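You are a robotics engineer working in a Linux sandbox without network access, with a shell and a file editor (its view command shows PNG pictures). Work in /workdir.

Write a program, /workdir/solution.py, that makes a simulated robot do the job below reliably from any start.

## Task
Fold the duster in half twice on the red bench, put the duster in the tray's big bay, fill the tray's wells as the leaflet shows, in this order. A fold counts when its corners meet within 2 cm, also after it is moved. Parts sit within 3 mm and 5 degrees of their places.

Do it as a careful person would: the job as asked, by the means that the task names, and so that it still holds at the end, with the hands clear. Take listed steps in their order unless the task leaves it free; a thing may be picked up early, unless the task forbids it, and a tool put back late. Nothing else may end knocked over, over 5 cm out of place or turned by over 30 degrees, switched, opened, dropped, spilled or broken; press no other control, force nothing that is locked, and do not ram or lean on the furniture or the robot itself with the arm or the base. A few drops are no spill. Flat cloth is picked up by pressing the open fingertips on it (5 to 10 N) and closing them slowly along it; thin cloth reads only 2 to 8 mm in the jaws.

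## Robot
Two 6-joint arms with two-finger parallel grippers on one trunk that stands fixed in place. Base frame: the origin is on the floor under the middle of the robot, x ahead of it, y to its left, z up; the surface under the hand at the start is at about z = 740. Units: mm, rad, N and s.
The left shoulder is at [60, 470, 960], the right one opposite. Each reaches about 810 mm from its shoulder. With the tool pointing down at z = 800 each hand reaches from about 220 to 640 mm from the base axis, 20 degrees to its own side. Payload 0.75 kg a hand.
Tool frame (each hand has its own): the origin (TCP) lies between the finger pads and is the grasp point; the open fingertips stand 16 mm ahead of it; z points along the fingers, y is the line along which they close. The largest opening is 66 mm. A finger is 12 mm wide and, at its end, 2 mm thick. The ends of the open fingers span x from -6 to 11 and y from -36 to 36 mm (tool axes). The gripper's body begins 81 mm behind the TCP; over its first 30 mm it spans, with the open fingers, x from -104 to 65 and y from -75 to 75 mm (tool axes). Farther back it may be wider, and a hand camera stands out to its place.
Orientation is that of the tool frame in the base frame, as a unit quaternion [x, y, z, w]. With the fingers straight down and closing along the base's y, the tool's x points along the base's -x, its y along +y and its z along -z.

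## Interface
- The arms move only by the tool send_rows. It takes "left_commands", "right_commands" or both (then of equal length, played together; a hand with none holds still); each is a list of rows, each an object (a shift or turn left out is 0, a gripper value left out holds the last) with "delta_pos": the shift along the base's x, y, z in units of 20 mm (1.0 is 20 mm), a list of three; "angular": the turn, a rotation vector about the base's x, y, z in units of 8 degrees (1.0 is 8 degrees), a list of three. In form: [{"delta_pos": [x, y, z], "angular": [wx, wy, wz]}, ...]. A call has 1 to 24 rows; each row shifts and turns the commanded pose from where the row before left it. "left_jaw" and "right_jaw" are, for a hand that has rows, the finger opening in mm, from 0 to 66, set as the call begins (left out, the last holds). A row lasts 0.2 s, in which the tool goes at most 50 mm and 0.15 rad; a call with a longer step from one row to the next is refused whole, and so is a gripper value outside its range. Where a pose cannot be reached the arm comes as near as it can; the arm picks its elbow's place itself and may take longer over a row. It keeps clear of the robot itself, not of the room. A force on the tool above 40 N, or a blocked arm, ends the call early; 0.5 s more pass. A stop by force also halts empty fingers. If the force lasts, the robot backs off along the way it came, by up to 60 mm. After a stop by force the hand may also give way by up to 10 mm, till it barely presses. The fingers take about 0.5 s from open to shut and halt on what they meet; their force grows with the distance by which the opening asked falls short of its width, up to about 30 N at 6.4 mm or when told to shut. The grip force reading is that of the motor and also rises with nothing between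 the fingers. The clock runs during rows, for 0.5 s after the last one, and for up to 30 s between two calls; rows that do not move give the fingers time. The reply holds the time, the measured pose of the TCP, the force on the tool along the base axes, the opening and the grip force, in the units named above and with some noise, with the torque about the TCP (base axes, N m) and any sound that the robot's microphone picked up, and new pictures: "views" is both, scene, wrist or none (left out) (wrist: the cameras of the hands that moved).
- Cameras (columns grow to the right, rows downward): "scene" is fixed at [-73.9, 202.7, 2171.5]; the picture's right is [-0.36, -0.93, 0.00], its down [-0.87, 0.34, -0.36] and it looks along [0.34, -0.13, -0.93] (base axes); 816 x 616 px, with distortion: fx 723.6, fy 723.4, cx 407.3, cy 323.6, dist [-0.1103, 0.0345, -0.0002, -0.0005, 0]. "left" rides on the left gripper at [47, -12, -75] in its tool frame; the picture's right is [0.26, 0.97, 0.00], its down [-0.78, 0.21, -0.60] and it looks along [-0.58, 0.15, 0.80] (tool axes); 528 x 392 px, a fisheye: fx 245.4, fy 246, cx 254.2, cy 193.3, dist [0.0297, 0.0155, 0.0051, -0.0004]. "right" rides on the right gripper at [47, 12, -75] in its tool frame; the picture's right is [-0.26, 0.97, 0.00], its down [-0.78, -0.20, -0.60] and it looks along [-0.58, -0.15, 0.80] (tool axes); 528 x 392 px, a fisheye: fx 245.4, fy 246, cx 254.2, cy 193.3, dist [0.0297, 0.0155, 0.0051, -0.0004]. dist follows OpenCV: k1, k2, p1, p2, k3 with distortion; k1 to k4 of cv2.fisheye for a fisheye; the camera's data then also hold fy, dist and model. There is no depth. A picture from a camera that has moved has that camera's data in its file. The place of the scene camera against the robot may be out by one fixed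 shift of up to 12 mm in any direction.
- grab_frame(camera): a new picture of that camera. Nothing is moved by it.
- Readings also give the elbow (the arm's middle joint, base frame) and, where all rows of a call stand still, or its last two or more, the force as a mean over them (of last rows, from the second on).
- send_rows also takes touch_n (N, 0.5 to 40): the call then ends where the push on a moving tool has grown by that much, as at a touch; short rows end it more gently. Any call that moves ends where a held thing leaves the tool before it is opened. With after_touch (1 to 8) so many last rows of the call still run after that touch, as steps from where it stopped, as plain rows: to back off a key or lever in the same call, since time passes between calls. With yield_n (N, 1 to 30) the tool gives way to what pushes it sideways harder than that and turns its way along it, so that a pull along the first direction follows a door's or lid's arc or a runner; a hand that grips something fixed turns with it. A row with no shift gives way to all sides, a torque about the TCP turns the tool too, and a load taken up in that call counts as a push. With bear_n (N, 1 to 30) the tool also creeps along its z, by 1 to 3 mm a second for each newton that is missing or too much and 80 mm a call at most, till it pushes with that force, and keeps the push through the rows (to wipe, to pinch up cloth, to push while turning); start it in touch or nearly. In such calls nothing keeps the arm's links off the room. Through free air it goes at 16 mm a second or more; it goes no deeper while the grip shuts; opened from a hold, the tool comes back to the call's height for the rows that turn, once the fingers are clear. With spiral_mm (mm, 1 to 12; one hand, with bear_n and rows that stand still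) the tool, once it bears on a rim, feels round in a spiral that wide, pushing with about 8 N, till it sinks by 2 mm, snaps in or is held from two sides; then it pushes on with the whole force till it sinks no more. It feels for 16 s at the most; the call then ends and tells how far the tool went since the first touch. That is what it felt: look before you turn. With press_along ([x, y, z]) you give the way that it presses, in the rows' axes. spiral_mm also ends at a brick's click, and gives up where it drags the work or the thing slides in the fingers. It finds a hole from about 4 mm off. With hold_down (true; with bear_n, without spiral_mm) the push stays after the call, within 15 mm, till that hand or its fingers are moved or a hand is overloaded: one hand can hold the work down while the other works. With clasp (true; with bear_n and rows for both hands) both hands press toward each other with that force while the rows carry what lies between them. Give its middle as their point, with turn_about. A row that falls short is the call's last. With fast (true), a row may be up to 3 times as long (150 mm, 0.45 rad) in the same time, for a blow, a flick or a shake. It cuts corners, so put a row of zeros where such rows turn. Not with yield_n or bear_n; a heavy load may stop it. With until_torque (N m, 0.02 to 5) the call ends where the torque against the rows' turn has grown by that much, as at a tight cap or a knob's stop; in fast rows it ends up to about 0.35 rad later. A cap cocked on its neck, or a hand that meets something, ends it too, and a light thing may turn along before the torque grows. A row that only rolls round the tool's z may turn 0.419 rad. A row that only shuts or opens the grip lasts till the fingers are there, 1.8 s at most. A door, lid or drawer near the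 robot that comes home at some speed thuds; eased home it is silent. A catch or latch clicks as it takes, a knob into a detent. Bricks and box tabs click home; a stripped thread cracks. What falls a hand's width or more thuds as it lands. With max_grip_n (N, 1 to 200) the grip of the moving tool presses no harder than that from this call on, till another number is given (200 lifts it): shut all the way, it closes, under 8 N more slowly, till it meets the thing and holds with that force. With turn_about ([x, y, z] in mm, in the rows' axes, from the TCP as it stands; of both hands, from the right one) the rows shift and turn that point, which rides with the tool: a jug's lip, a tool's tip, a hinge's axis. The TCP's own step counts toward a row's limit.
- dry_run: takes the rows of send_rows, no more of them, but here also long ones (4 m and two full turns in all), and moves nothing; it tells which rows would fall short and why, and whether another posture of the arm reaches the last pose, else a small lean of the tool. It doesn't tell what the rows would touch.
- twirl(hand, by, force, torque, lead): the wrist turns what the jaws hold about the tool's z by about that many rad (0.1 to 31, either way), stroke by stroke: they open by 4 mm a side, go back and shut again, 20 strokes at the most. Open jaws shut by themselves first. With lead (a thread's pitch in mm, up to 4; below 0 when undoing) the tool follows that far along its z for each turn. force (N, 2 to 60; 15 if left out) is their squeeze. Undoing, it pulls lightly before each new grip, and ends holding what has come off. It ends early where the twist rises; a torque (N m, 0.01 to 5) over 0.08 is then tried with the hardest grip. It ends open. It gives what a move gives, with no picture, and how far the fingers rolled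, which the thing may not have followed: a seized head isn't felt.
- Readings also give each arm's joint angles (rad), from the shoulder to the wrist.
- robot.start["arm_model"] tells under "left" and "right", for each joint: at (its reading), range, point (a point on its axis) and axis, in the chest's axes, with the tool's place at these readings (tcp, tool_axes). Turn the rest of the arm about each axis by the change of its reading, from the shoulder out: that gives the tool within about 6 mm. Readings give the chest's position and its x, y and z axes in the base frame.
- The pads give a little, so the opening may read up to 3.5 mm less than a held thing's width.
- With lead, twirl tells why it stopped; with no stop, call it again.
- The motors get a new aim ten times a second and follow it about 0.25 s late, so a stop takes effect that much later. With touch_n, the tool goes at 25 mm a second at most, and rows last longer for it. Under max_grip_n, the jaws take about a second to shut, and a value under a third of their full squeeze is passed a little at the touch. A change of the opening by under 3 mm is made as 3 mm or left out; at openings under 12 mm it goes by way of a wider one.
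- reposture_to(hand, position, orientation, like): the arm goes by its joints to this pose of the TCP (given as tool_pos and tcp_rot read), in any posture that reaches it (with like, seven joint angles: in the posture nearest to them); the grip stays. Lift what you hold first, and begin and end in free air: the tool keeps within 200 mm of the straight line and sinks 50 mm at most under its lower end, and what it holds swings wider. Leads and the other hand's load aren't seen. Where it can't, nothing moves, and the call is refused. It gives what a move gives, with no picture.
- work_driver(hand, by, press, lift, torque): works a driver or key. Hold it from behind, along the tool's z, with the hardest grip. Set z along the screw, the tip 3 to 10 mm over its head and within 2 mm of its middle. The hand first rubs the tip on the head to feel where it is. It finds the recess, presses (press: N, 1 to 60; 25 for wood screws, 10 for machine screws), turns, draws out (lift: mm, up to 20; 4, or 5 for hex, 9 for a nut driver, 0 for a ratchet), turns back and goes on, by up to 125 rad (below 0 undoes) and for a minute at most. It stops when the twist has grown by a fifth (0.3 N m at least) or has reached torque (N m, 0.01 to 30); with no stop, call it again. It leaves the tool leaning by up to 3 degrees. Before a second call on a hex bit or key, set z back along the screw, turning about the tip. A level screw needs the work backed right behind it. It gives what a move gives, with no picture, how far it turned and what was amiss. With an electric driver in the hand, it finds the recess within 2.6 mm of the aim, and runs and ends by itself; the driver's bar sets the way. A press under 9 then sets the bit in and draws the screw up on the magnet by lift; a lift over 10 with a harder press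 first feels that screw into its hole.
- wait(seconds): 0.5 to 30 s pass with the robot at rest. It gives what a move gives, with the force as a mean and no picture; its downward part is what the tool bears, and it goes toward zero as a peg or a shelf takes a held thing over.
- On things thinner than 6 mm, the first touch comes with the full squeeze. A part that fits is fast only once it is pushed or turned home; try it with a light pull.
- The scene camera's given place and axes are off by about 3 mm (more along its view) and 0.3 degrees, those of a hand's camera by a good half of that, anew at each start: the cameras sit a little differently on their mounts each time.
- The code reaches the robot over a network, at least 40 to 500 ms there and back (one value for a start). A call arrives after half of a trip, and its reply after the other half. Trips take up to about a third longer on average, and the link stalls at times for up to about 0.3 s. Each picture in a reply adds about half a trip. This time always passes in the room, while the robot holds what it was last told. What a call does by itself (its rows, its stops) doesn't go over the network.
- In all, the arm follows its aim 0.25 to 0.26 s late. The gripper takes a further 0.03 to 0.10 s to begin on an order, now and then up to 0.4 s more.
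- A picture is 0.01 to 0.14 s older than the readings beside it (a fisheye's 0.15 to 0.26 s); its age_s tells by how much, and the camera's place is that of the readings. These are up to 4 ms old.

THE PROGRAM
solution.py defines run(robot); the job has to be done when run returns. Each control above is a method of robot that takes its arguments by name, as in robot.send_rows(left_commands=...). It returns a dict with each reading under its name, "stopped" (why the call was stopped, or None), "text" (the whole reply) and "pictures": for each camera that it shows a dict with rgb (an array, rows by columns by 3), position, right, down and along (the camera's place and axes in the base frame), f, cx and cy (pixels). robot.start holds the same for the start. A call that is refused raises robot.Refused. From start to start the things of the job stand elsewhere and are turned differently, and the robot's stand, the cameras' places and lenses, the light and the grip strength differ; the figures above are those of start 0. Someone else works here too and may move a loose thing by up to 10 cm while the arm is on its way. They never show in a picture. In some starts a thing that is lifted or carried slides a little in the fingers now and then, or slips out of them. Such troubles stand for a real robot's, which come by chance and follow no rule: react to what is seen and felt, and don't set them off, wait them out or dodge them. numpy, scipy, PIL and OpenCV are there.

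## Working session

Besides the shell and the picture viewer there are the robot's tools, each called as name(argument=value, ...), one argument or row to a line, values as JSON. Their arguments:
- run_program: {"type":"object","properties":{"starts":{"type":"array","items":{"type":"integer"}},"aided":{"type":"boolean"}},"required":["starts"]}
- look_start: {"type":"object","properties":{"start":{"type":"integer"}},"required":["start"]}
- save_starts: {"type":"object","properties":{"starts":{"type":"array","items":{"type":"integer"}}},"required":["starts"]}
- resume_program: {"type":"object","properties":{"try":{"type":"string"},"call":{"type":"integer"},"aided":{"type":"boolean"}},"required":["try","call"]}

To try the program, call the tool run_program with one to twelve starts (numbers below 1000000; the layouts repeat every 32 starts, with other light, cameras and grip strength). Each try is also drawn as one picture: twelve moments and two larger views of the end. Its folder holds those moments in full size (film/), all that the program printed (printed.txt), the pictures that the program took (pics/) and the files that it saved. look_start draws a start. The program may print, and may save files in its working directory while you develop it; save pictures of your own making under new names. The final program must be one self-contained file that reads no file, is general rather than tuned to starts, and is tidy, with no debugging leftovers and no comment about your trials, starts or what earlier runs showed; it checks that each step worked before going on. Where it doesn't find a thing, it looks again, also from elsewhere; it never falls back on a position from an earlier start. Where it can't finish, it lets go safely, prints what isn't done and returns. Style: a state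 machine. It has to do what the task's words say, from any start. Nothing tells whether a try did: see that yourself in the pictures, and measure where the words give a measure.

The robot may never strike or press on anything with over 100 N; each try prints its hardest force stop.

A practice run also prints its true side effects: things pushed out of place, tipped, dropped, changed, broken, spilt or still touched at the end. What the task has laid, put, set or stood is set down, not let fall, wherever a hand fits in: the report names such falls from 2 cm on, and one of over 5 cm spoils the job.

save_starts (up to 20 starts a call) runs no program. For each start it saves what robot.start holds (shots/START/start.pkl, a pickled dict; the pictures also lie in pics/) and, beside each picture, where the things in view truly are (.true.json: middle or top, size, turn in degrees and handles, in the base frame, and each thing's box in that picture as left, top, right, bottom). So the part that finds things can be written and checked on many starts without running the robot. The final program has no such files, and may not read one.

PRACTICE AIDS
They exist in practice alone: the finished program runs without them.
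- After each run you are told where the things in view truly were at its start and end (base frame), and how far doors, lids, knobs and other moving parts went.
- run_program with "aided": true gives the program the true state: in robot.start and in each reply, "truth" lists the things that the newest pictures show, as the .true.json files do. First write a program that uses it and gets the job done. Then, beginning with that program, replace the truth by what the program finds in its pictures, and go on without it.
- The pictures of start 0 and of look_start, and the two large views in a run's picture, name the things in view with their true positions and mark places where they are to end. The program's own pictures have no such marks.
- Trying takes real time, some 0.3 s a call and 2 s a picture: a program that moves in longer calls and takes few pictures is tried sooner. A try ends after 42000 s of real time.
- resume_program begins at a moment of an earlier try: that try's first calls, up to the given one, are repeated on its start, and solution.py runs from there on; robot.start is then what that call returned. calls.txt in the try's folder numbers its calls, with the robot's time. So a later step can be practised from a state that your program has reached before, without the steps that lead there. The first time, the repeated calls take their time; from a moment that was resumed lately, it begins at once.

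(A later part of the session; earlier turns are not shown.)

```bash
cd /workdir/dev; cat src/50_shapes.py src/55_parts.py
```

```text
# ---------------------------------------------------------------- the parts' looks

BEVEL = 1.1     # of the square parts' edges


class Shape:
    """A part as it stands on the origin: round (one size) or square (two sizes), made of
    bands (top, share of the full size at the top, colour)."""

    def __init__(self, size, *bands):
        self.size, self.bands, self.height, self.colour = size, bands, bands[-1][0], bands[0][2]
        self.round = len(size) == 1
        self.period = 0 if self.round else np.pi / 2 if size[0] == size[1] else np.pi
        if self.round:
            rim = circle_edges(0, 0, *size, 0, 16)
            ring = circle_edges(0, 0, *size, 0, 48)[:, 0]
        else:
            rim = rectangle_edges(0, 0, *size, 0, 4, 2)
            ring = rectangle_edges(0, 0, *size, 0, 1, 0)[:, 0]
        self.radius = norm(ring).max()
        skin, self.pieces, bottom, below = [], [[ring]], 0, 1
        for top, share, colour in bands:
            count = max(1, round((top - bottom) / 8))
            for part in (np.arange(count) + 0.5) / count:
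                skin += [(p * (below + (share - below) * part) + UP * (bottom + (top - bottom) * part),
                          unit(normal + UP * (below - share) * 1.5), colour) for p, _, normal in rim]
            if below < 1:
                self.pieces.append([ring * below + UP * bottom])
            self.pieces[-1].append(ring * share + UP * top)
            bottom, below = top, share
        for p in np.r_[rim[::2, 0] * 0.85, rim[1::4, 0] * 0.45]:
            skin += [(p, -UP, self.colour), (p * below + UP * bottom, UP, bands[-1][2])]
        self.points, self.normals, self.colours = (np.array(column) for column in zip(*skin))
        self.pieces = [np.concatenate(piece) for piece in self.pieces]
        self.seams = np.reshape([(p * share + UP * top, way, normal)
                                 for (top, share, colour), above in zip(bands, bands[1:]) if colour != above[2]
                                 for p, way, normal in rim], (-1, 3, 3))
        if not self.round:
            inward = np.sign(UP * bottom / 2 - self.pieces[0])
            self.pieces = [np.concatenate([self.pieces[0] + inward * cut for cut in BEVEL * (1 - np.eye(3))])]


def bottle(colour):
    return Shape((36,), (19, 1, colour), (45, 1, "label"), (62, 1, colour), (75, 0.58, colour),
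                 (90, 0.58, "black"))


def stick(colour):
    return Shape((18, 18), (23, 1, colour), (33, 1, "band"), (56, 1, colour))


SHAPES = {
    "soap bottle": bottle("blue"),
    "oil bottle": bottle("orange"),
    "beeswax tin": Shape((48,), (36, 1, "green")),
    "cork rubber": Shape((30, 46), (50, 1, "cork")),
    "cream filler stick": stick("cream"),
    "red filler stick": stick("red"),
    "black filler stick": stick("black"),
}
SHAPES.update({"seated " + name: Shape(shape.size, *((top - WELL_DEPTH, *rest) for top, *rest in shape.bands))
               for name, shape in SHAPES.items()})

# Ranges of the log red-to-green ratio, the log green-to-blue ratio and the log brightness.
COLOURS = {
    "blue": ((-2, -0.12), (-2, -0.18), (3.4, 9)),
    "orange": ((0.26, 0.7), (0.5, 3), (3.4, 9)),
    "green": ((-2, -0.09), (0.01, 0.6), (2.6, 9)),
    "cork": ((0.195, 0.33), (0.19, 0.44), (3.7, 9)),
    "cream": ((0.0, 0.09), (0.1, 0.28), (4.2, 9)),
    "red": ((0.55, 2), (0.0, 0.3), (3.6, 9)),
    "black": ((-0.08, 0.15), (-0.16, 0.07), (0, 4.4)),
    "label": ((-0.04, 0.1), (-0.04, 0.14), (4.2, 9)),
    "band": ((-0.1, 0.12), (-0.08, 0.09), (3.9, 5.1)),
}


def colour_map(view, colour):
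    """How well each pixel fits a colour, from 0 to 1."""
    if "tones" not in view.maps:
        level = np.log(cv2.GaussianBlur(balanced(view), (0, 0), 0.7) + 6)
        view.maps["tones"] = level[..., 0] - level[..., 1], level[..., 1] - level[..., 2], level.max(2)
    if colour not in view.maps:
        beyond = [np.maximum(low - tone, tone - high) / soft for tone, (low, high), soft
                  in zip(view.maps["tones"], COLOURS[colour], (0.035, 0.04, 0.2))]
        view.maps[colour] = cv2.GaussianBlur(np.clip(1 - np.max(beyond, 0), 0, 1), (0, 0), 0.8)
    return view.maps[colour]


class Part:
    """A part in a pose: the middle of its foot, and its axes."""

    def __init__(self, name, foot, axes):
        self.name, self.shape, self.foot, self.axes = name, SHAPES[name], np.array(foot, float), axes
        self.middle = self.foot + axes[:, 2] * self.shape.height / 2
        self.lean = np.arccos(np.clip(axes[2, 2], -1, 1))

    def within(self, pose):
        return Part(self.name, (self.foot - pose[0]) @ pose[1], pose[1].T @ self.axes)

    def carried(self, pose):
        return Part(self.name, pose[0] + pose[1] @ self.foot, pose[1] @ self.axes)

    def nudged(self, change, frame=np.eye(3)):
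        """Shifted and turned about its middle, along and about the frame's axes."""
        spin = turn(frame @ change[3:] * DEG)
        return Part(self.name, self.middle + frame @ change[:3] + spin @ (self.foot - self.middle),
                    spin @ self.axes)

    def skin(self):
        return self.foot + self.shape.points @ self.axes.T

    def block(self):
        top = self.skin()[:, 2].max()
        if self.lean < 10 * DEG:
            return Block((*self.middle[:2], heading(self.axes[:, 0])), self.shape.size, top)
        place = (*self.middle[:2], heading(self.axes[:, 2]))
        return Block(place, tuple(np.ptp(to_local(place, self.skin()), axis=0)[:2]), top)

    def outline(self, view):
        """Samples of its outline as the view would show it: point, direction, outward normal."""
        sight = unit(self.middle - view.position)
        across = np.linalg.svd(sight[None])[2][1:]
        edges, hulls = [], []
        for piece in self.shape.pieces[::-1]:
            points = self.foot + piece @ self.axes.T

            def flat(p):
                return np.float32((p - view.position) @ across.T * 1e3
                                  / ((p - view.position) @ sight)[:, None])

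            hull = points[cv2.convexHull(flat(points), returnPoints=False)[:, 0]]
            sides = np.roll(hull, -1, 0) - hull
            run = np.r_[0, np.cumsum(norm(sides))]
            marks = np.arange(1, run[-1], 2.0)
            side = np.searchsorted(run, marks) - 1
            ways = unit(sides[side])
            spots = hull[side] + ways * (marks - run[side])[:, None]
            normals = unit(np.cross(ways, spots - view.position))
            normals *= np.sign((normals * (spots - points.mean(0))).sum(1))[:, None]
            shown = [all(cv2.pointPolygonTest(front, tuple(map(float, spot)), False) < 0
                         for front in hulls) for spot in flat(spots)]
            edges.append(np.stack([spots, ways, normals], 1)[shown])
            hulls.append(flat(hull))
        return np.concatenate(edges)


def without(view, parts):
    """The view with what these parts cover left out."""
    view = copy.copy(view)
    view.clear = view.clear.copy()
    for part in parts:
        if view.sees(part.skin()).any():
            outline = view.project(part.outline(view)[:, 0]).astype(np.int32)
            cv2.fillConvexPoly(view.clear, cv2.convexHull(outline), 0)
    view.clear = cv2.erode(view.clear, disc(3))
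    return view


def likeness(shape, middles, axes, views):
    """For each pose, how much of the part's skin the views show in its own colours, less how
    much of its main colour they show just outside its outline."""
    turned = np.swapaxes(axes, 1, 2)
    points = middles[:, None] + (shape.points - UP * shape.height / 2) @ turned
    normals = shape.normals @ turned
    sums = np.zeros((4, len(middles)))
    for view in views:
        sight = view.position - points
        facing = (unit(sight) * normals).sum(-1)
        pixels = view.project(points)
        weight = sample(view.clear, pixels, cv2.INTER_NEAREST) * view.focal[0] / norm(sight)
        fit = np.zeros(facing.shape)
        for colour in set(shape.colours):
            fit[:, shape.colours == colour] = sample(colour_map(view, colour),
                                                     pixels[:, shape.colours == colour])
        spill = view.sample(colour_map(view, shape.colour),
                            points + unit(normals - unit(sight) * facing[..., None])
                            * (shape.radius + 6))
        inner, outer = weight * np.maximum(facing - 0.1, 0), weight * (abs(facing) < 0.6)
        sums += [(inner * fit).sum(1), inner.sum(1), (outer * spill).sum(1), outer.sum(1)]
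    return sums[0] / (sums[1] + 3) - sums[2] / (sums[3] + 3)


def colour_spots(shape, views, z):
    """Places at height z where patches of the part's colour and about its size show."""
    spots = []
    for view in views:
        mask = cv2.morphologyEx(((colour_map(view, shape.colour) > 0.5) * view.clear).astype(np.uint8),
                                cv2.MORPH_OPEN, disc(1))
        _, _, stats, centres = cv2.connectedComponentsWithStats(mask)
        places = view.hit(centres, z)
        share = (stats[:, cv2.CC_STAT_AREA] * (norm(places - view.position) / view.focal[0]) ** 2
                 / (2 * shape.radius * shape.height))
        spots += list(places[1:][(share[1:] > 0.07) & (share[1:] < 2)])
    return np.reshape(spots, (-1, 3))


def stances(shape, toppled):
    """The ways it can rest: its axes before any turn, and the height of its middle."""
    if not toppled:
        return [(np.eye(3), shape.height / 2)]
    sides = dict(zip(shape.size, (0, np.pi / 2)))
    return [(rot_y(np.pi / 2) @ rot_z(roll), side / 2) for side, roll in sides.items()]


def search(name, views, spot, floor, toppled):
    """The likeliest pose near a spot, and its likeness."""
    shape, best = SHAPES[name], (-1, None)
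    views = sorted((view for view in views if view.sees(spot + BALL * 15).mean() > 0.3),
                   key=lambda view: norm(view.position - spot) / view.focal[0])[:6]
    period = 2 * np.pi if toppled else shape.period
    for lying, height in stances(shape, toppled):
        place, yaws = at_height(spot, 0), np.arange(0, period + 1e-3, 0.4)
        for step in (12, 8, 4, 2, 1):
            tries = place + box_corners(*[np.linspace(-1, 1, 5 if step > 8 else 3) * step
                                          * (2 if step > 8 else 1)] * 2, yaws)
            axes = np.array([rot_z(yaw) @ lying for yaw in tries[:, 2]])
            middles = tries * [1, 1, 0] + UP * (floor + height)
            scores = likeness(shape, middles, axes, views)
            i = np.argmax(scores)
            place, yaws = tries[i], np.unique(np.array([-1, 0, 1]) * step / 32 * (period > 0))
        if scores[i] > best[0]:
            best = scores[i], Part(name, middles[i] - axes[i][:, 2] * shape.height / 2, axes[i])
    return best


def edge_colours(view):
    if "edges" not in view.maps:
        view.maps["edges"] = np.sqrt(cv2.GaussianBlur(balanced(view), (0, 0), 0.7) + 20) * 20
    return view.maps["edges"]


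def trace(part, views, spread, frame=np.eye(3), reaches=(5, 3, 2)):
    """Fit the part's outline to the edges in the views, moving it by about spread at most."""
    change, spread = np.zeros(6), np.maximum(spread, 0.01)

    def residuals(view, reach):
        now = part.nudged(change, frame)
        edges = now.outline(view)
        found, pixels, normals = snap(view, edge_colours(view), edges, reach, 8)
        own = (edges[found, 0] - now.foot) @ now.axes

        def misses(values):
            moved = part.nudged(values, frame)
            return ((view.project(moved.foot + own @ moved.axes.T) - pixels) * normals).sum(1)
        return np.r_[:6], misses

    for reach in reaches:
        change = improve([residuals(view, reach) for view in views], change, np.zeros(6), spread,
                         max(0.6, reach / 4), steps=3)
    return part.nudged(change, frame)


def on_edges(view, edges, within=0.8):
    """How well each sample lies on an edge in the view, from 0 to 1."""
    found, pixels, _ = snap(view, edge_colours(view), edges, within + 2.2, 8)
    fit = np.zeros(len(edges))
    fit[found] = np.exp(-0.5 * (norm(view.project(edges[found, 0]) - pixels) / within) ** 2)
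    return fit


def support(part, views):
    """The share of the part's outline that lies on edges in the views."""
    outlines = {view: part.outline(view) for view in views}
    return (sum(on_edges(view, edges).sum() for view, edges in outlines.items())
            / (1 + sum(view.sees(edges[:, 0]).sum() for view, edges in outlines.items())))


def explained(part, view, within):
    """The pixels of edge that its outline and seams account for, less a price on those they miss."""
    seams = part.shape.seams @ part.axes.T
    seams[:, 0] += part.foot
    seams = seams[(unit(view.position - seams[:, 0]) * seams[:, 2]).sum(1) > 0.15]
    edges = np.r_[part.outline(view), seams, seams]
    lengths = 2 * norm(view.project(edges[:, 0] + edges[:, 1]) - view.project(edges[:, 0]))
    return lengths @ (on_edges(view, edges, within) - 0.4 * view.sees(edges[:, 0]))


def find_part(name, views, site, near=None):
    """The part as the views show it, upright or fallen over, or None."""
    shape = SHAPES[name]
    spots = colour_spots(shape, views, BENCH_Z + shape.height * 0.5)
    spots = spots[outside_by(to_local(site.bench, spots), 0, 0, *BENCH_SIZE) < 0]
    starts = [] if near is None else [near]
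    if len(spots):
        spots = spots[np.argsort(-likeness(shape, spots, np.tile(np.eye(3), (len(spots), 1, 1)), views))]
    while len(spots) and len(starts) < 6:
        starts.append(spots[0])
        spots = spots[norm(spots - spots[0]) > 25]
    score, part = 0.4, None
    for toppled, spot in itertools.product((False, True), starts):
        if score < 0.68:
            other = search(name, views, spot, site.floor(spot), toppled)
            if other[0] - 0.06 * toppled > score:
                score, part = other[0] - 0.06 * toppled, other[1]
    if part is None:
        dbg("find", name, 0.0, "nothing")
        return None
    views = sorted((view for view in views if view.sees(part.skin()).mean() > 0.5),
                   key=lambda view: norm(view.position - part.middle) / view.focal[0])[:3]
    swings = (0,) if shape.round or part.lean > 0.1 else (-30, -15, 0, 15, 30, 45)
    part = max((trace(part.nudged(np.r_[0, 0, 0, 0, 0, swing]), views, (4, 4, 0, 0, 0, 12),
                      reaches=(9, 5, 3, 2)) for swing in swings), key=lambda fit: support(fit, views))
    dbg("find", name, score, support(part, views), part.foot, round(part.lean / DEG), round(heading(part.axes[:, 1]) / DEG))
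    return part
# ---------------------------------------------------------------- handling the parts

GRIP_HEIGHTS = {"soap bottle": 55, "oil bottle": 55, "beeswax tin": 35, "cork rubber": 39}
STICK_GRIP_HEIGHT = 48
PART_GRIP_N = 40
IN_JAWS = (2, 1, 1.5, 1, 4, 2)      # how freely a held part shifts and turns, in tool axes
SLIPS = box_corners(range(-16, 17, 4), [0], range(-4, 21, 4))
< truncated lines 313-351 >
...        return abs(pitch * np.cos(yaw - facing) - 45 * DEG)
        if to_seat:
            return abs(pitch) * 9 + abs(wrap(yaw)) if 0 <= pitch < 11 * DEG else np.inf
        by_edges = not shape.round and abs(wrap(yaw - facing, np.pi / 2)) > 0.1
        return abs(pitch - 10 * DEG) + 0.2 * abs(wrap(yaw - bearing)) + by_edges if pitch > -0.3 else np.inf

    for play, margin in ((26, 9), (16, 6), (12, 2)):
        gap = min(OPEN, max(shape.size) + play)
        pose = best_pose(arm, point, cost, gap, site.blocks(but=part.name), margin=margin, yaws=yaws,
                         also=lambda pose: arm.slack(*shifted(pose, UP * 25)) > -0.02)
        if pose:
            return pose, gap
    return None


def backed(pose, part, extra):
    """The pose from which the fingers slide over the part to grasp it."""
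    depth = part.skin()[:, 2].max() - pose[0][2] + TIP
    way = unit(UP - pose[1][:, 2])
    return shifted(pose, way * (depth + extra) / way[2])


def sight_part(rig, site, name, views):
    part = find_part(name, views, site, near=site.parts[name].middle)
    if part is None:
        raise Trouble(f"the {name} is not where it was")
    site.parts[name] = part
    return part


def held_in_view(held, view):
    """How a part sits in the jaws now, where it may have slid or swung."""
    was = held.carried(view.tool)
    guesses = [was.nudged(np.r_[slip, 0, swing, 0], view.tool[1]) for slip in SLIPS for swing in range(-54, 55, 6)]
    scores = likeness(held.shape, np.array([guess.middle for guess in guesses]),
                      np.array([guess.axes for guess in guesses]), [view])
    guesses = sorted((guesses[i] for i in np.argsort(-scores)[:200]), key=lambda guess: -explained(guess, view, 3))
    fits = [trace(guess, [view], IN_JAWS, view.tool[1], (9, 6, 4, 2)) for guess in [was] + guesses[:12]]
    scores = [explained(fit, view, 1.2) for fit in fits]
    dbg("   explained", scores[0], max(scores))
    return fits[np.argmax(scores) if max(scores) > 1.2 * scores[0] + 8 else 0].within(view.tool)


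def feel_held(rig, arm):
    """Look how the held part sits in the jaws. Gives that and the view."""
    view = rig.look(arm)
    if arm.gap < min(arm.held.shape.size) - 7:
        raise Trouble(f"the {arm.held.name} is not in the {arm.name} hand")
    held = held_in_view(arm.held, view)
    dbg("   held", held.middle - arm.held.middle, turn_of(held.axes @ arm.held.axes.T) / DEG)
    if norm(held.foot - arm.held.foot) > 3:
        arm.held = held
    return held, view


def approach(rig, arm, pose):
    if norm((pose[0] - arm.p)[:2]) > 30 or norm(turn_of(pose[1] @ arm.axes.T)) > 20 * DEG:
        travel(rig, {arm: pose}, jaws={arm: OPEN})
    rig.settle({arm: pose}, within=2.5, tries=2)


def take_part(rig, site, arm, name, to_seat):
    """Close in on a part, looking anew after each move, and grasp it. Gives its pose in the hand."""
    part = site.parts[name]
    for extra, askew in ((60, 0), (14, 20), (14, 20), (14, 360)):
        plan = plan_grasp(arm, site, part, to_seat)
        if plan is None:
            raise Trouble(f"the {arm.name} hand has no way to grasp the {name}")
        approach(rig, arm, backed(plan[0], part, extra))
        before, part = part, sight_part(rig, site, name, [rig.look(arm)])
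        plan = plan_grasp(arm, site, part, to_seat)
        if plan and norm(part.middle - before.middle) < 8 and norm(turn_of(plan[0][1] @ arm.axes.T)) < askew * DEG:
            break
    else:
        raise Trouble(f"the {name} does not keep still")
    pose, gap = plan
    if askew > 20:
        approach(rig, arm, backed(pose, part, 14))
    rig.move({arm: [backed(pose, part, 6)]}, jaws={arm: gap})
    rig.move({arm: [pose]}, speed=70)
    rig.settle({arm: pose}, within=1.5, tries=2)
    rig.grip({arm: 0}, rows=5, max_grip_n=PART_GRIP_N)
    dbg("grasp", name, arm.name, arm.gap, width_along(part, pose[1][:, 1]), arm.p - pose[0], yaw_of(pose[1]) / DEG, norm(tilt_of(pose[1])) / DEG)
    if not -6 < arm.gap - width_along(part, pose[1][:, 1]) < 3:
        raise Trouble(f"the jaws did not shut squarely on the {name}")
    held = part.within((arm.p, arm.axes))
    view = rig.look(arm)
    part = held.nudged(np.r_[0, -held.middle[1], 0, 0, 0, 0]).carried(view.tool)
    arm.held = trace(part, [view], (2, 1, 0.3, 0.5, 0.5, 3), view.tool[1], (9, 6, 4, 2)).within(view.tool)
    dbg("   held")


def low_route(arm, site, held, start, end, via):
    """Poses from start to end by way of a point, each as low as what stands there allows,
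    and a cost that grows with their height; None if there is no such way."""
    blocks = site.blocks(but=held.name)
    yaws = [arm.spell(*pose)[3] for pose in (start, end)]
    tilts = [tilt_of(pose[1]) @ rot_z(yaw) for pose, yaw in zip((start, end), yaws)]
    corners = np.array([start[0], via, end[0]])
    run = np.r_[0, np.cumsum(norm(np.diff(corners, axis=0)) + 1e-3)]
    count = 2 + int(max(run[-1] / 22, abs(yaws[1] - yaws[0]) / 0.12, norm(tilts[1] - tilts[0]) / 0.12))
    poses, lifts = [], []
    for share in np.linspace(0, 1, count):
        axes = (rot_z(np.interp(share, (0, 1), yaws))
                @ turn(tilts[0] + (tilts[1] - tilts[0]) * share) @ DOWN)
        p = np.array([np.interp(share * run[-1], run, values) for values in corners.T])
        skin = held.carried((p, axes)).skin()
        drop = UP * (BENCH_Z - skin[:, 2].min())
        lift = next((lift for lift in (14, 30, 48, 62, 80, 112)
                     if min(block.distance(skin + drop + UP * lift).min() for block in blocks) > 13
                     and room((p + drop + UP * lift, axes), arm.gap, blocks) > 7), None)
        if (lift is None or arm.slack(p + drop + UP * lift, axes) < -0.04
                or 0 < share < 1 and outside_by(to_local(site.bench, p), 0, 0, *BENCH_SIZE) > -30):
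            return None
        poses.append((p + drop, axes))
        lifts.append(lift)
    lifts = ndimage.maximum_filter1d(lifts, 3)
    return ((lifts + 20.0) ** 2).sum(), [shifted(pose, UP * lift) for pose, lift in zip(poses, lifts)]


def carry(rig, site, arm, held, goal):
    """Carry a part to just over the hand's goal, round other things rather than high over them."""
    start = arm.aim
    aside = np.cross(UP, unit(goal[0] - start[0]))
    vias = [start[0] + (goal[0] - start[0]) * share + aside * by for share, by
            in [(0.5, 0)] + list(itertools.product((0.1, 0.5, 0.95), (-140, -70, 70, 140)))]
    routes = list(filter(None, (low_route(arm, site, held, start, goal, via) for via in vias)))
    route = (min(routes, key=lambda route: route[0])[1] if routes else
             [shifted(start, UP * 25), aloft(arm, start, TRAVEL_Z + 10), aloft(arm, goal, TRAVEL_Z + 10)])
    dbg("carry", len(routes), [int(held.carried(pose).foot[2] - BENCH_Z) for pose in route])
    if not rig.move({arm: route}, speed=130) and arm.gap < min(held.shape.size) - 7:
        raise Trouble(f"the {held.name} slipped out of the {arm.name} hand")
    if rig.halt:
        raise Trouble(f"the {held.name} could not be carried: {rig.halt}")


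def let_go(rig, arm, part, play):
    rig.grip({arm: min(OPEN, arm.gap + play)}, rows=3)
    arm.held = None
    arm.resync()
    rig.move({arm: [backed(arm.aim, part, 20)]}, speed=70)


def plan_stand(arm, site, held, grasp, spots):
    """The held part stood upright on the first of the spots that has room for it, or None."""
    blocks = site.blocks(but=held.name)
    now = held.carried(grasp)
    righting = turn(unit(np.cross(now.axes[:, 2], UP)) * now.lean) @ now.axes
    own_yaw = yaw_of(righting @ held.axes.T)
    for clearance, spot in itertools.product((62, 46), spots):
        if site.floor(spot) > BENCH_Z or min(block.distance(spot) for block in blocks) < clearance:
            continue
        for swing in sorted(np.arange(-160, 161, 20) * DEG, key=abs):
            part = Part(held.name, spot, rot_z(arm.bearing(spot) + swing - own_yaw) @ righting)
            pose = hand_for(held, part)
            if room(pose, arm.gap + 20, blocks) > 10 and arm.slack(*pose) > 0.05:
                return part
    return None


def stand_part(rig, site, arm, spots):
    held = arm.held
    part = plan_stand(arm, site, held, arm.aim, spots)
    if part is None:
        raise Trouble(f"there is no room to stand the {held.name}")
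    carry(rig, site, arm, held, hand_for(held, part))
    held, _ = feel_held(rig, arm)
    pose = hand_for(held, part)
    dbg("set down", held.foot, turn_of(held.axes) / DEG, part.foot)
    rig.settle({arm: shifted(pose, UP * 9)}, within=2, tries=2)
    for depth in (2, 5, 8, 11):
        rig.move({arm: [shifted(pose, -UP * depth)]}, speed=30, free=False, rest=2)
        dbg("   down", arm.p - pose[0], arm.force)
        if arm.p[2] < pose[0][2] + 0.5 or arm.force[2] > 7:
            break
    site.parts[part.name] = part
    let_go(rig, arm, part, 20)
    sight_part(rig, site, part.name, [rig.look(arm)])


def seated(site, name, like=None):
    """The part in its well, turned the one of the fitting ways that is nearest to like."""
    shape, yaw = SHAPES[name], site.tray[2]
    if like is not None:
        now = heading(like.axes[:, 0])
        yaw = now if shape.round else now + wrap(yaw - now, shape.period)
    return Part(name, site.on_tray(*WELLS[name][:2], TRAY_FLOOR_Z), rot_z(yaw))


def fit_tray(site, view, hidden, reaches):
    """The share of the tray's edges that a close view shows near their supposed place, and that
    place refined: x, y, yaw and how much higher it seems.

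    An outer wall that faces the camera is left out, since its top and its foot look alike.
    """
    view = without(view, hidden + [seated(site, name) for name in site.filled])
    behind = ((to_local(site.tray, view.position) - TRAY_OUTER_EDGES[:, 0]) * TRAY_OUTER_EDGES[:, 2]).sum(1)
    model = np.r_[TRAY_INNER_EDGES, TRAY_OUTER_EDGES[behind > 0], well_edges(12),
                  rectangle_edges(*WELL_BAY, TRAY_RIM_Z, 20, 5)]
    light = np.sqrt(edge_images(view)[2]) * 12
    mean = np.r_[site.tray, 0]
    place, misses, edges = mean, None, None
    for reach in reaches:
        edges = model @ rot_z(place[2]).T
        edges[:, 0] += place[[0, 1, 3]]
        found, pixels, normals = snap(view, light, edges, reach, 6)

        def misses(values, own=model[found, 0], pixels=pixels, normals=normals):
            return ((view.project(to_world(values, own) + UP * values[3]) - pixels) * normals).sum(1)
        place = improve([(np.r_[:4], misses)], place, mean, np.array([4, 4, 0.03, 1]),
                        max(0.6, reach / 4), steps=3)
    dbg("   tray", place * [1, 1, 57.3, 1], view.sees(edges[:, 0]).sum(), (abs(misses(place)) < 1).sum())
    return (abs(misses(place)) < 1).sum() / (view.sees(edges[:, 0]).sum() + 10), place


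def measure_tray(site, view, hidden):
    """Measure the tray's place anew in a close view. Gives how much higher it seems there."""
    share, place = fit_tray(site, view, hidden, (14, 9, 6, 4, 2))
    if share < 0.7:
        share, place = max((fit_tray(site.with_tray(site.tray + step), view, hidden, (14, 9, 6, 4, 2))
                            for step in box_corners(*[range(-28, 29, 14)] * 2, [0])), key=lambda fit: fit[0])
    if share < 0.55:
        raise Trouble("the tray is not where it was")
    site.tray = place[:3]
    site.parts.update({name: seated(site, name) for name in site.filled})
    return place[3]


def line_up(rig, arm, held, goal):
    """Bring the held part down to just over a pose. Gives how far its foot is from there.

    Each step goes on downward from the last aim, since the joints' friction spoils a step that
    turns back.
    """
    pose = shifted(hand_for(held, goal), UP * 17)
    for height in (12, 8.5, 5.5, 3.5, 2, None):
        rig.move({arm: [pose]}, speed=50, rest=2, free=False)
        part = held.carried((arm.p, arm.axes))
        off, askew = part.foot - goal.foot, turn_of(part.axes @ goal.axes.T)
        dbg("   off", off, askew / DEG)
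        if height is None or norm(off[:2]) < 0.5 and off[2] < 4.5:
            return off
        pose = shifted(arm.aim, UP * min(height, off[2] - 0.5) - off)
        if height > 10:
            pose = pose[0] + np.cross(askew, part.foot - arm.p), turn(-askew) @ pose[1]


def lower_in(rig, arm, off):
    """Lower a part that is this far from its well's mouth; False if it does not go home."""
    mouth = arm.p - off
    for shift, depth in ((-off * [0.5, 0.5, 1] - UP * 4.5, 2), (-UP * 5, 6), (-UP * (WELL_DEPTH - 9), 12)):
        rig.move({arm: [shifted(arm.aim, shift)]}, speed=25, free=False)
        dbg("   in", arm.p - mouth, arm.force)
        if mouth[2] - arm.p[2] < depth or depth < 12 and arm.force[2] > 11:
            return False
    return True


def seat_part(rig, site, arm):
    """Carry the held part to where both it and its well show, lower it in and let it go."""
    name = arm.held.name
    goal = seated(site, name, like=arm.held.carried((arm.p, attitude(site.tray[2]))))
    carry(rig, site, arm, arm.held, shifted(hand_for(arm.held, goal), along(site.tray[2]) * 15))
    lookout = arm.aim
    for probe in PROBES:
        held, view = feel_held(rig, arm)
        rise = measure_tray(site, view, [held.carried(view.tool)])
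        keep("off", name, held.carried(view.tool).middle - seated(site, name).middle - UP * rise)
        goal = seated(site, name, like=held.carried(view.tool))
        if not arm.reaches(*hand_for(held, goal)) or room(hand_for(held, goal), arm.gap, site.blocks(but=name)[1:]) < 0:
            raise Trouble(f"the {name} has swung too far in the jaws")
        mouth = goal.nudged(np.r_[1.1 * probe, rise + WELL_DEPTH, 0, 0, 0])
        if lower_in(rig, arm, line_up(rig, arm, held, mouth)):
            site.parts[name] = seated(site, name)
            site.filled.append(name)
            return let_go(rig, arm, site.parts[name], 11)
        dbg("   blocked", rig.look(arm) and "")
        keep("off", name, held.carried((arm.p, arm.axes)).middle - goal.middle - UP * rise)
        rig.move({arm: [(at_height(arm.p, lookout[0][2]), arm.aim[1]), lookout]}, speed=50, rest=2)
    raise Trouble(f"the {name} does not go into its well")


def sits_in_well(site, name, views):
    """Whether the views show the part upright and home in its well; less proof will do for one
    that was felt to go home."""
    home = Part("seated " + name, site.on_tray(*WELLS[name][:2]), rot_z(site.tray[2]))
    views = [without(view, [part for part in site.parts.values() if part.name != name and norm(
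        (part.foot - view.position)[:2]) < norm((home.foot - view.position)[:2])]) for view in views]
    part = trace(home, views, (1.5, 1.5, 1, 1, 1, 2))
    score = likeness(part.shape, part.middle[None], part.axes[None], views)[0]
    dbg("sits", name, score, support(part, views), part.middle - home.middle, part.lean / DEG)
    keep("part", name)
    return (score + support(part, views) > (0.9 if name in site.filled else 1.15)
            and norm(part.middle - home.middle) < 4.5)
```

```bash
cd /workdir/dev; sed -n 7,50p src/55_parts.py; cat src/45_fold.py
```

```text
SLIPS = box_corners(range(-16, 17, 4), [0], range(-4, 21, 4))
PROBES = np.array([(0, 0), (0, 0), (1, 0), (-1, 0), (0, 1), (0, -1), (0, 0), (2, 0), (-2, 0)])


def grip_point(part):
    if part.lean > 45 * DEG:
        return at_height(part.middle + part.axes[:, 2] * 6,
                         max(part.middle[2] + 4, part.skin()[:, 2].min() + 18))
    return part.foot + part.axes[:, 2] * GRIP_HEIGHTS.get(part.name, STICK_GRIP_HEIGHT)


def width_along(part, direction):
    return np.ptp(np.concatenate(part.shape.pieces) @ (direction @ part.axes))


def hand_for(held, part):
    """The pose of a hand that gives a part, held so in it, this pose."""
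    axes = part.axes @ held.axes.T
    return part.foot - axes @ held.foot, axes


def plan_grasp(arm, site, part, to_seat):
    """A pose to take the part in, with the jaws' opening; to_seat asks for the upright grasp
    that the wells leave room for."""
    shape, point = part.shape, grip_point(part)
    bearing, lying = arm.bearing(point), abs(part.lean - np.pi / 2) < 45 * DEG
    facing = heading(-part.axes[:, 2] if lying else part.axes[:, 0])
    if lying:
        yaws = facing + np.array([0, np.pi])
    elif shape.round:
        yaws = np.arange(-180, 180, 10) * DEG
    elif to_seat:
        yaws = facing + np.arange(0, 2 * np.pi - 0.1, shape.period)
    else:
        slant = np.arctan2(*shape.size)
        yaws = facing + np.add.outer((0, np.pi), (0, np.pi / 2, slant, -slant)).ravel()

    def cost(yaw, pitch):
        if lying:
            return abs(pitch * np.cos(yaw - facing) - 45 * DEG)
        if to_seat:
            return abs(pitch) * 9 + abs(wrap(yaw)) if 0 <= pitch < 11 * DEG else np.inf
        by_edges = not shape.round and abs(wrap(yaw - facing, np.pi / 2)) > 0.1
        return abs(pitch - 10 * DEG) + 0.2 * abs(wrap(yaw - bearing)) + by_edges if pitch > -0.3 else np.inf
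# ---------------------------------------------------------------- spreading the duster

def lay_flat(hold):
    front, length = hold.site.front, DUSTER - 24
    end = hold.site.hem + length - 10
    hold.lift(DUSTER, max(front + 60, 360), hold.site.lane)
    hold.draw_on(length + 15, hold.site.lane, (front + 90, 150), (end - 60, 90), (end, 12))
    release(hold.rig, hold.rig.arms)


def take_side(rig, site, outline, attempt):
    """Pinch one ply at both ends of a straight side; None if the duster has none within reach.

    A side that is too short is stretched a little, which draws its pleats out.
    """
    frame, plans = outline.frame(), []
    blunt = norm(outline.points - frame[:, None]).min(1)
    for i in (0, 1, 3) if outline.area > 0.55 * DUSTER ** 2 else (0,):
        ends = frame[[i, i - 3]]
        across, short = np.cross(unit(ends[0] - ends[1]), UP), DUSTER - 6 - norm(ends[0] - ends[1])
        fault = abs(short) / 25 + blunt[[i, i - 3]].max() / 20
        if fault > 3 or not outline.covers(np.linspace(*ends, 12)[1:-1] + across * 30).all():
            continue
        left, right = sorted(ends, key=lambda point: -point[1])
        edges = {arm: Edge(point + across * 34, unit(right - left) * arm.side)
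                 for arm, point in zip(rig.arms, (left, right))}
        cost, poses = plan_edges(site, edges, 20, 0.5)
        plans.append((cost / 2 + fault - abs(across[0]) * (-1) ** attempt / 2, short, edges, poses))
    _, short, edges, poses = min(plans, key=lambda plan: plan[0], default=[None] * 4)
    if not poses or outline.area < 0.42 * DUSTER ** 2:
        return None
    dbg("take side", [plan[:2] for plan in plans], [edge.point for edge in edges.values()])
    poses = find_edges(rig, site, edges, poses)
    pinch(rig, poses, EDGE_GAP)
    check_holding(poses)
    hold = Hold(rig, site)
    hold.span += np.clip(short, 0, 25) - sum(EDGE_GAP / 2 * abs(arm.axes[:, 1] @ edge.inward)
                                             for arm, edge in edges.items())
    return hold


def edge_spots(outline):
    """Places just inside the outline, a hand's width from a corner: (fault, point, inward)."""
    spots = []
    for corner, sign in itertools.product(outline.corners(), (1, -1)):
        run = outline.stretch(corner.index + sign * 75 - 15, corner.index + sign * 75 + 15)
        point, way = run.mean(0), unit(run[-1] - run[0])
        inward = np.cross(UP, way) * (1 if outline.covers(point + np.cross(UP, way) * 8)[0] else -1)
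        bend = abs(unit(point - corner.point) @ inward) + (75 - norm(point - corner.point)) / 30
        spots.append((bend + abs(corner.angle - 85 * DEG), point + inward * 12, inward))
    return spots


def pinch_nearest_corner(rig, site, arm, middle):
    """Have a hand pinch the corner of the duster that lies nearest to the robot."""
    travel(rig, {arm: arm.gazing(middle + [-10, arm.side * 150, 210], middle, below=5 * DEG)},
           jaws={arm: OPEN})
    outline = Outline([rig.look(arm), rig.overview()], site)
    short = max(site.front + 45, 300) - outline.points[:, 0].min()
    if short > 0:
        holder = rig.other(arm)
        pose = holder.eased(tip_of(holder) + np.array([0.6, 0, 0.9]) * (short + 15), yaw_of(holder.axes),
                            most=80 * DEG, tip=TIP)
        rig.move({holder: [pose or holder.aim]}, speed=80, rest=2)
        dbg("drawn further", short, pose is not None)
        outline = Outline([rig.look(arm), rig.overview()], site)
    keep("outline", outline)
    corner = min(filter(outline.is_free, outline.corners(150 * DEG)),
                 key=lambda corner: corner.point[0], default=None)
    if corner is None:
        raise Trouble("the duster trails no corner")
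    dbg("nearest corner", corner.point, corner.angle / DEG)
    return pinch_corner(rig, site, arm, corner, CORNER_GAP)


def pinch_heap(rig, site, outline, attempt):
    """Pinch a heaped duster beside one of its corners; a tight bundle, whose sides are creases,
    at the corner that it has trailed. Gives the arm that did it."""
    spots = sorted(edge_spots(outline), key=lambda spot: spot[0] + (spot[1][1] - site.lane) / 400)
    spots = spots[attempt % 3:] + spots + [(0, outline.middle, along(0))]
    if outline.box()[1] < 0.8 * DUSTER and attempt % 4:
        spots = [(0, corner.point + corner.inward * 18, corner.inward)
                 for corner in sorted(outline.corners(), key=lambda corner: corner.point @ [3, -1, 0])] + spots
    for _, point, inward in spots:
        for arm in sorted(rig.arms, key=lambda arm: arm.side * (site.lane + 40 - point[1])):
            for _, pose in pinch_poses(arm, site, point, heading(inward), 40):
                dbg("first grip", arm.name, point)
                hover(rig, site, {arm: pose})
                pinch(rig, {arm: pose}, 40)
                check_holding([arm])
                return arm
    raise Trouble("the duster lies out of reach")


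def shake_out(rig, site, outline, attempt):
    """Take a heaped duster by two neighbouring corners.

    Hung from a point beside one corner, it trails the opposite corner. Stretched between these
    two it falls in a lopsided fold that bares a third corner, next to the second.
    """
    front, y = site.front, site.lane
    first = pinch_heap(rig, site, outline, attempt)
    second, yaw, start = rig.other(first), yaw_of(first.axes), (outline.middle + tip_of(first)) / 2
    lane = first.side * 30 + y * 0.7
    route = [first.eased(np.array([x, y, BENCH_Z + height]), yaw, most=80 * DEG, tip=TIP) for x, y, height in (
        (min(start[0], 480), start[1], 240), (front + 60, lane, 420), (front - 50, lane, 420),
        (front - 25, lane, 230), (front + 120, lane, 170),
        (max(front, 270) + 315, lane + first.side * 40, 140))]
    if not all(route) or not rig.move({first: route}, speed=110):
        raise Trouble("the duster could not be lifted")
    check_holding([first])
    twists = {second: pinch_nearest_corner(rig, site, second, np.array([front + 130, lane, CLOTH_Z]))}
    hold = Hold(rig, site, min(norm(tip_of(first) - tip_of(second)) + 25, 350),
                {first: yaw, second: -second.side * np.pi / 2})
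    hold.lift(245, max(front + 60, 360), y + 15)
    hold.draw_on(245, y + 15, (front + 90, 80), (max(front + 50, 330) + 203, 50))
    release(rig, [first])
    twists[first] = pinch_nearest_corner(rig, site, first, np.array([front + 110, y, CLOTH_Z]))
    yaws = {arm: twists[arm] - arm.side * np.pi / 4 for arm in rig.arms}
    gathered = sum(CORNER_GAP * (CORNER_DEPTH / np.sqrt(2) + abs(np.cos(yaw)) / 2) for yaw in yaws.values())
    dbg("spans", DUSTER - 10 - gathered, norm(hold.line()))
    return Hold(rig, site, min(DUSTER - 10 - gathered, norm(hold.line()) + 15), yaws)


# ---------------------------------------------------------------- folding the duster

HEM_MARGIN, END_MARGIN = 36.0, 34.0     # from a corner to the hand that holds it
STAGGER = 2.0           # of the first fold's plies, against what the second fold makes them slide
WIPE_GAP = 24.0
LET_GO_HEIGHT = 11.0
WIPE_HEIGHT = 4.0


def hem_poses(rig, site, points, inward, gap, bite, facings):
    """Poses that shut across a hem at these points (arm -> point), the cameras facing given ways."""
    ridge = heading(inward) + np.pi / 2
    _, poses = best_pair({arm: pinch_poses(arm, site, point + inward * (bite - gap / 2), ridge, gap,
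                                           facing(facings[arm], 8)) for arm, point in points.items()}, gap)
    return find_edges(rig, site, {arm: Edge(point, inward) for arm, point in points.items()}, poses)


def drop_hem(hold):
    """Open the jaws a little above the cloth, which lets what they had gathered unfold."""
    hold.rig.grip(dict.fromkeys(hold.last, 50), rows=5)
    hold.rig.move({arm: [aloft(arm, shifted(pose, UP * 40), 0)] for arm, pose in hold.last.items()}, speed=60)


def fold_once(rig, site, corners):
    """Hang the spread duster from its near hem, draw its lower half onto the bench and lay the
    held hem over the trailing one."""
    (_, way, ahead), length, y = edge_axes(corners), DUSTER - HEM_BITE, site.strip_y
    points = {arm: corner.point - way * arm.side * HEM_MARGIN for arm, corner in corners.items()}
    keep("rec", "before", dict(margin=HEM_MARGIN))
    pinch(rig, hem_poses(rig, site, points, ahead, HEM_GAP, HEM_BITE, {arm: -way * arm.side for arm in points}),
          HEM_GAP)
    check_holding(rig.arms)
    hold = Hold(rig, site, DUSTER - 2 * HEM_MARGIN - 5)
    hold.lift(length, max(site.front + 60, hold.middle()[0]), y)
    hold.draw_on(length, y, (site.front + 90, 150), (site.hem + length - 40, 100))
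    hold.go(*(hold.at(site.hem + ahead, y, height) for ahead, height in ((165, 112), (105, 98), (65, 60))),
            speed=80, rest=2)
    ends = {arm: CloseLook(rig.look(arm), site, np.array([site.hem, y + arm.side * DUSTER / 2, CLOTH_Z]),
                           np.array([along(0), along(-arm.side * np.pi / 2)])) for arm in rig.arms}
    keep("rec", "over", dict(ends=np.array([e.point for e in ends.values()]), blunt=np.array([min(e.blunt, 99) for e in ends.values()])))
    middle, way, ahead = edge_axes(ends)
    if not are_sharp(ends) or abs(2 * norm(ends[rig.left].point - middle) - DUSTER + 6) > 20:
        hold.go(hold.at(site.hem + length - 40, y, 90), hold.at(site.hem + length, y, 12))
        release(rig, rig.arms)
        raise Trouble("the duster's trailing hem did not lie flat")
    for _ in range(2):
        hold.go(hold.at(*(middle + ahead * (HEM_BITE - 4) + way * STAGGER)[:2], 30, heading(ahead)), speed=60, rest=2)
    drop_hem(hold)
    keep("rec", "laid", dict(h=30, x=[rig.look(a) and 0 for a in rig.arms]))


def fold_again(rig, site, corners):
    """Lift the once folded duster's right end, draw its left end into the reach of both hands
    and lay the one on the other."""
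    (_, way, ahead), corner = edge_axes(corners), corners[rig.right].point
    points = {rig.left: corner + ahead * END_MARGIN, rig.right: corner + ahead * (DUSTER / 2 - 14)}
    keep("rec", "strip", dict(margin=END_MARGIN))
    scoop(rig, hem_poses(rig, site, points, way, SCOOP_GAP, SCOOP_BITE, dict.fromkeys(points, ahead)), way)
    check_holding(rig.arms)
    hold = Hold(rig, site, norm(points[rig.left] - points[rig.right]) - 2)

    def over(tail, short, height):
        spot = tail + ahead * (END_MARGIN + hold.span / 2) - way * short
        return hold.at(*spot[:2], height, heading(way))

    tail = corner + way * 150
    hold.go(*(over(tail, *step) for step in ((130, 80), (183, 160), (145, 135), (105, 100), (68, 60))),
            speed=80, rest=2)
    seen = CloseLook(rig.look(rig.left), site, tail, np.array([ahead, -way]))
    keep("rec", "over", dict(ends=seen.point, blunt=np.array([seen.blunt]), x=rig.look(rig.right) and 0, gaps=[a.gap for a in rig.arms]))
    beyond = over(seen.point, -12, LET_GO_HEIGHT)
    for rise in (15, 0):
        hold.go(both_shifted(beyond, UP * rise - way * (SCOOP_BITE + 15)), speed=60, rest=2)
    keep("rec", "down2", dict(tips=np.array([tip_of(a) for a in rig.arms]), x=[rig.look(a) and 0 for a in rig.arms]))
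    rig.grip(dict.fromkeys(rig.arms, 18), rows=4)
    rig.move({arm: [pose, aloft(arm, shifted(pose, UP * 50), 0)] for arm, pose in beyond.items()}, speed=50)
    keep("rec", "laid", dict(h=LET_GO_HEIGHT, x=[rig.look(a) and 0 for a in rig.arms]))


def smooth(rig, site, end, way):
    """Stroke the twice folded duster flat, this way toward a point of its open end, while the
    right hand holds its crease down."""
    arm, holder = rig.arms
    stroke, back = way * 88, heading(-way)
    _, poses = best_pair({
        arm: [(cost, pose) for cost, pose in pinch_poses(arm, site, end - way * 68, back, WIPE_GAP,
                                                         facing(way, 3, -28 * DEG))
              if room(shifted(pose, stroke), WIPE_GAP, site.blocks()) > 5],
        holder: pinch_poses(holder, site, end - way * 139, back, 14, facing(-way, 3, -21 * DEG))}, WIPE_GAP)
    if not poses:
        raise Trouble("the hands have no room to smooth the duster")
    travel(rig, {arm: shifted(poses[arm], UP * 45 + way * 40), holder: shifted(poses[holder], UP * 30)},
           jaws={arm: WIPE_GAP, holder: 14})
    press(rig, {holder: shifted(poses[holder], UP * 2)})
    rig.move({arm: [shifted(poses[arm], UP * 24)]})
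    rig.move({arm: [shifted(poses[arm], step) for step in (UP * WIPE_HEIGHT, stroke + UP * WIPE_HEIGHT, stroke + UP * 55)]}, speed=50)
    dbg("   smoothed", [(round(yaw_of(p[1]) / DEG), round(norm(tilt_of(p[1])) / DEG)) for p in poses.values()])
    rig.move({holder: [shifted(poses[holder], UP * 50)]}, speed=80)


def stow(rig, site, corner):
    """Draw the folded duster over the tray's rim into the big bay, by its closed corner."""
    arm, way = rig.right, along(site.tray[2] - np.pi / 4)
    yaw = heading(-way) + pinch_corner(rig, site, arm, corner, PACKET_GAP, backward=0)
    end = site.on_tray(*BIG_BAY[:2], TRAY_FLOOR_Z) + way * 94
    route = [arm.eased(end - way * back + UP * height, yaw, tip=TIP)
             for back, height in ((280, 55), (200, 62), (120, 62), (50, 45), (0, 14))
             if back < max((end - tip_of(arm)) @ way, 60)]
    if not all(route) or not rig.move({arm: route}, speed=60):
        raise Trouble("the duster could not be drawn into the tray")
    check_holding([arm])
    release(rig, [arm])
```

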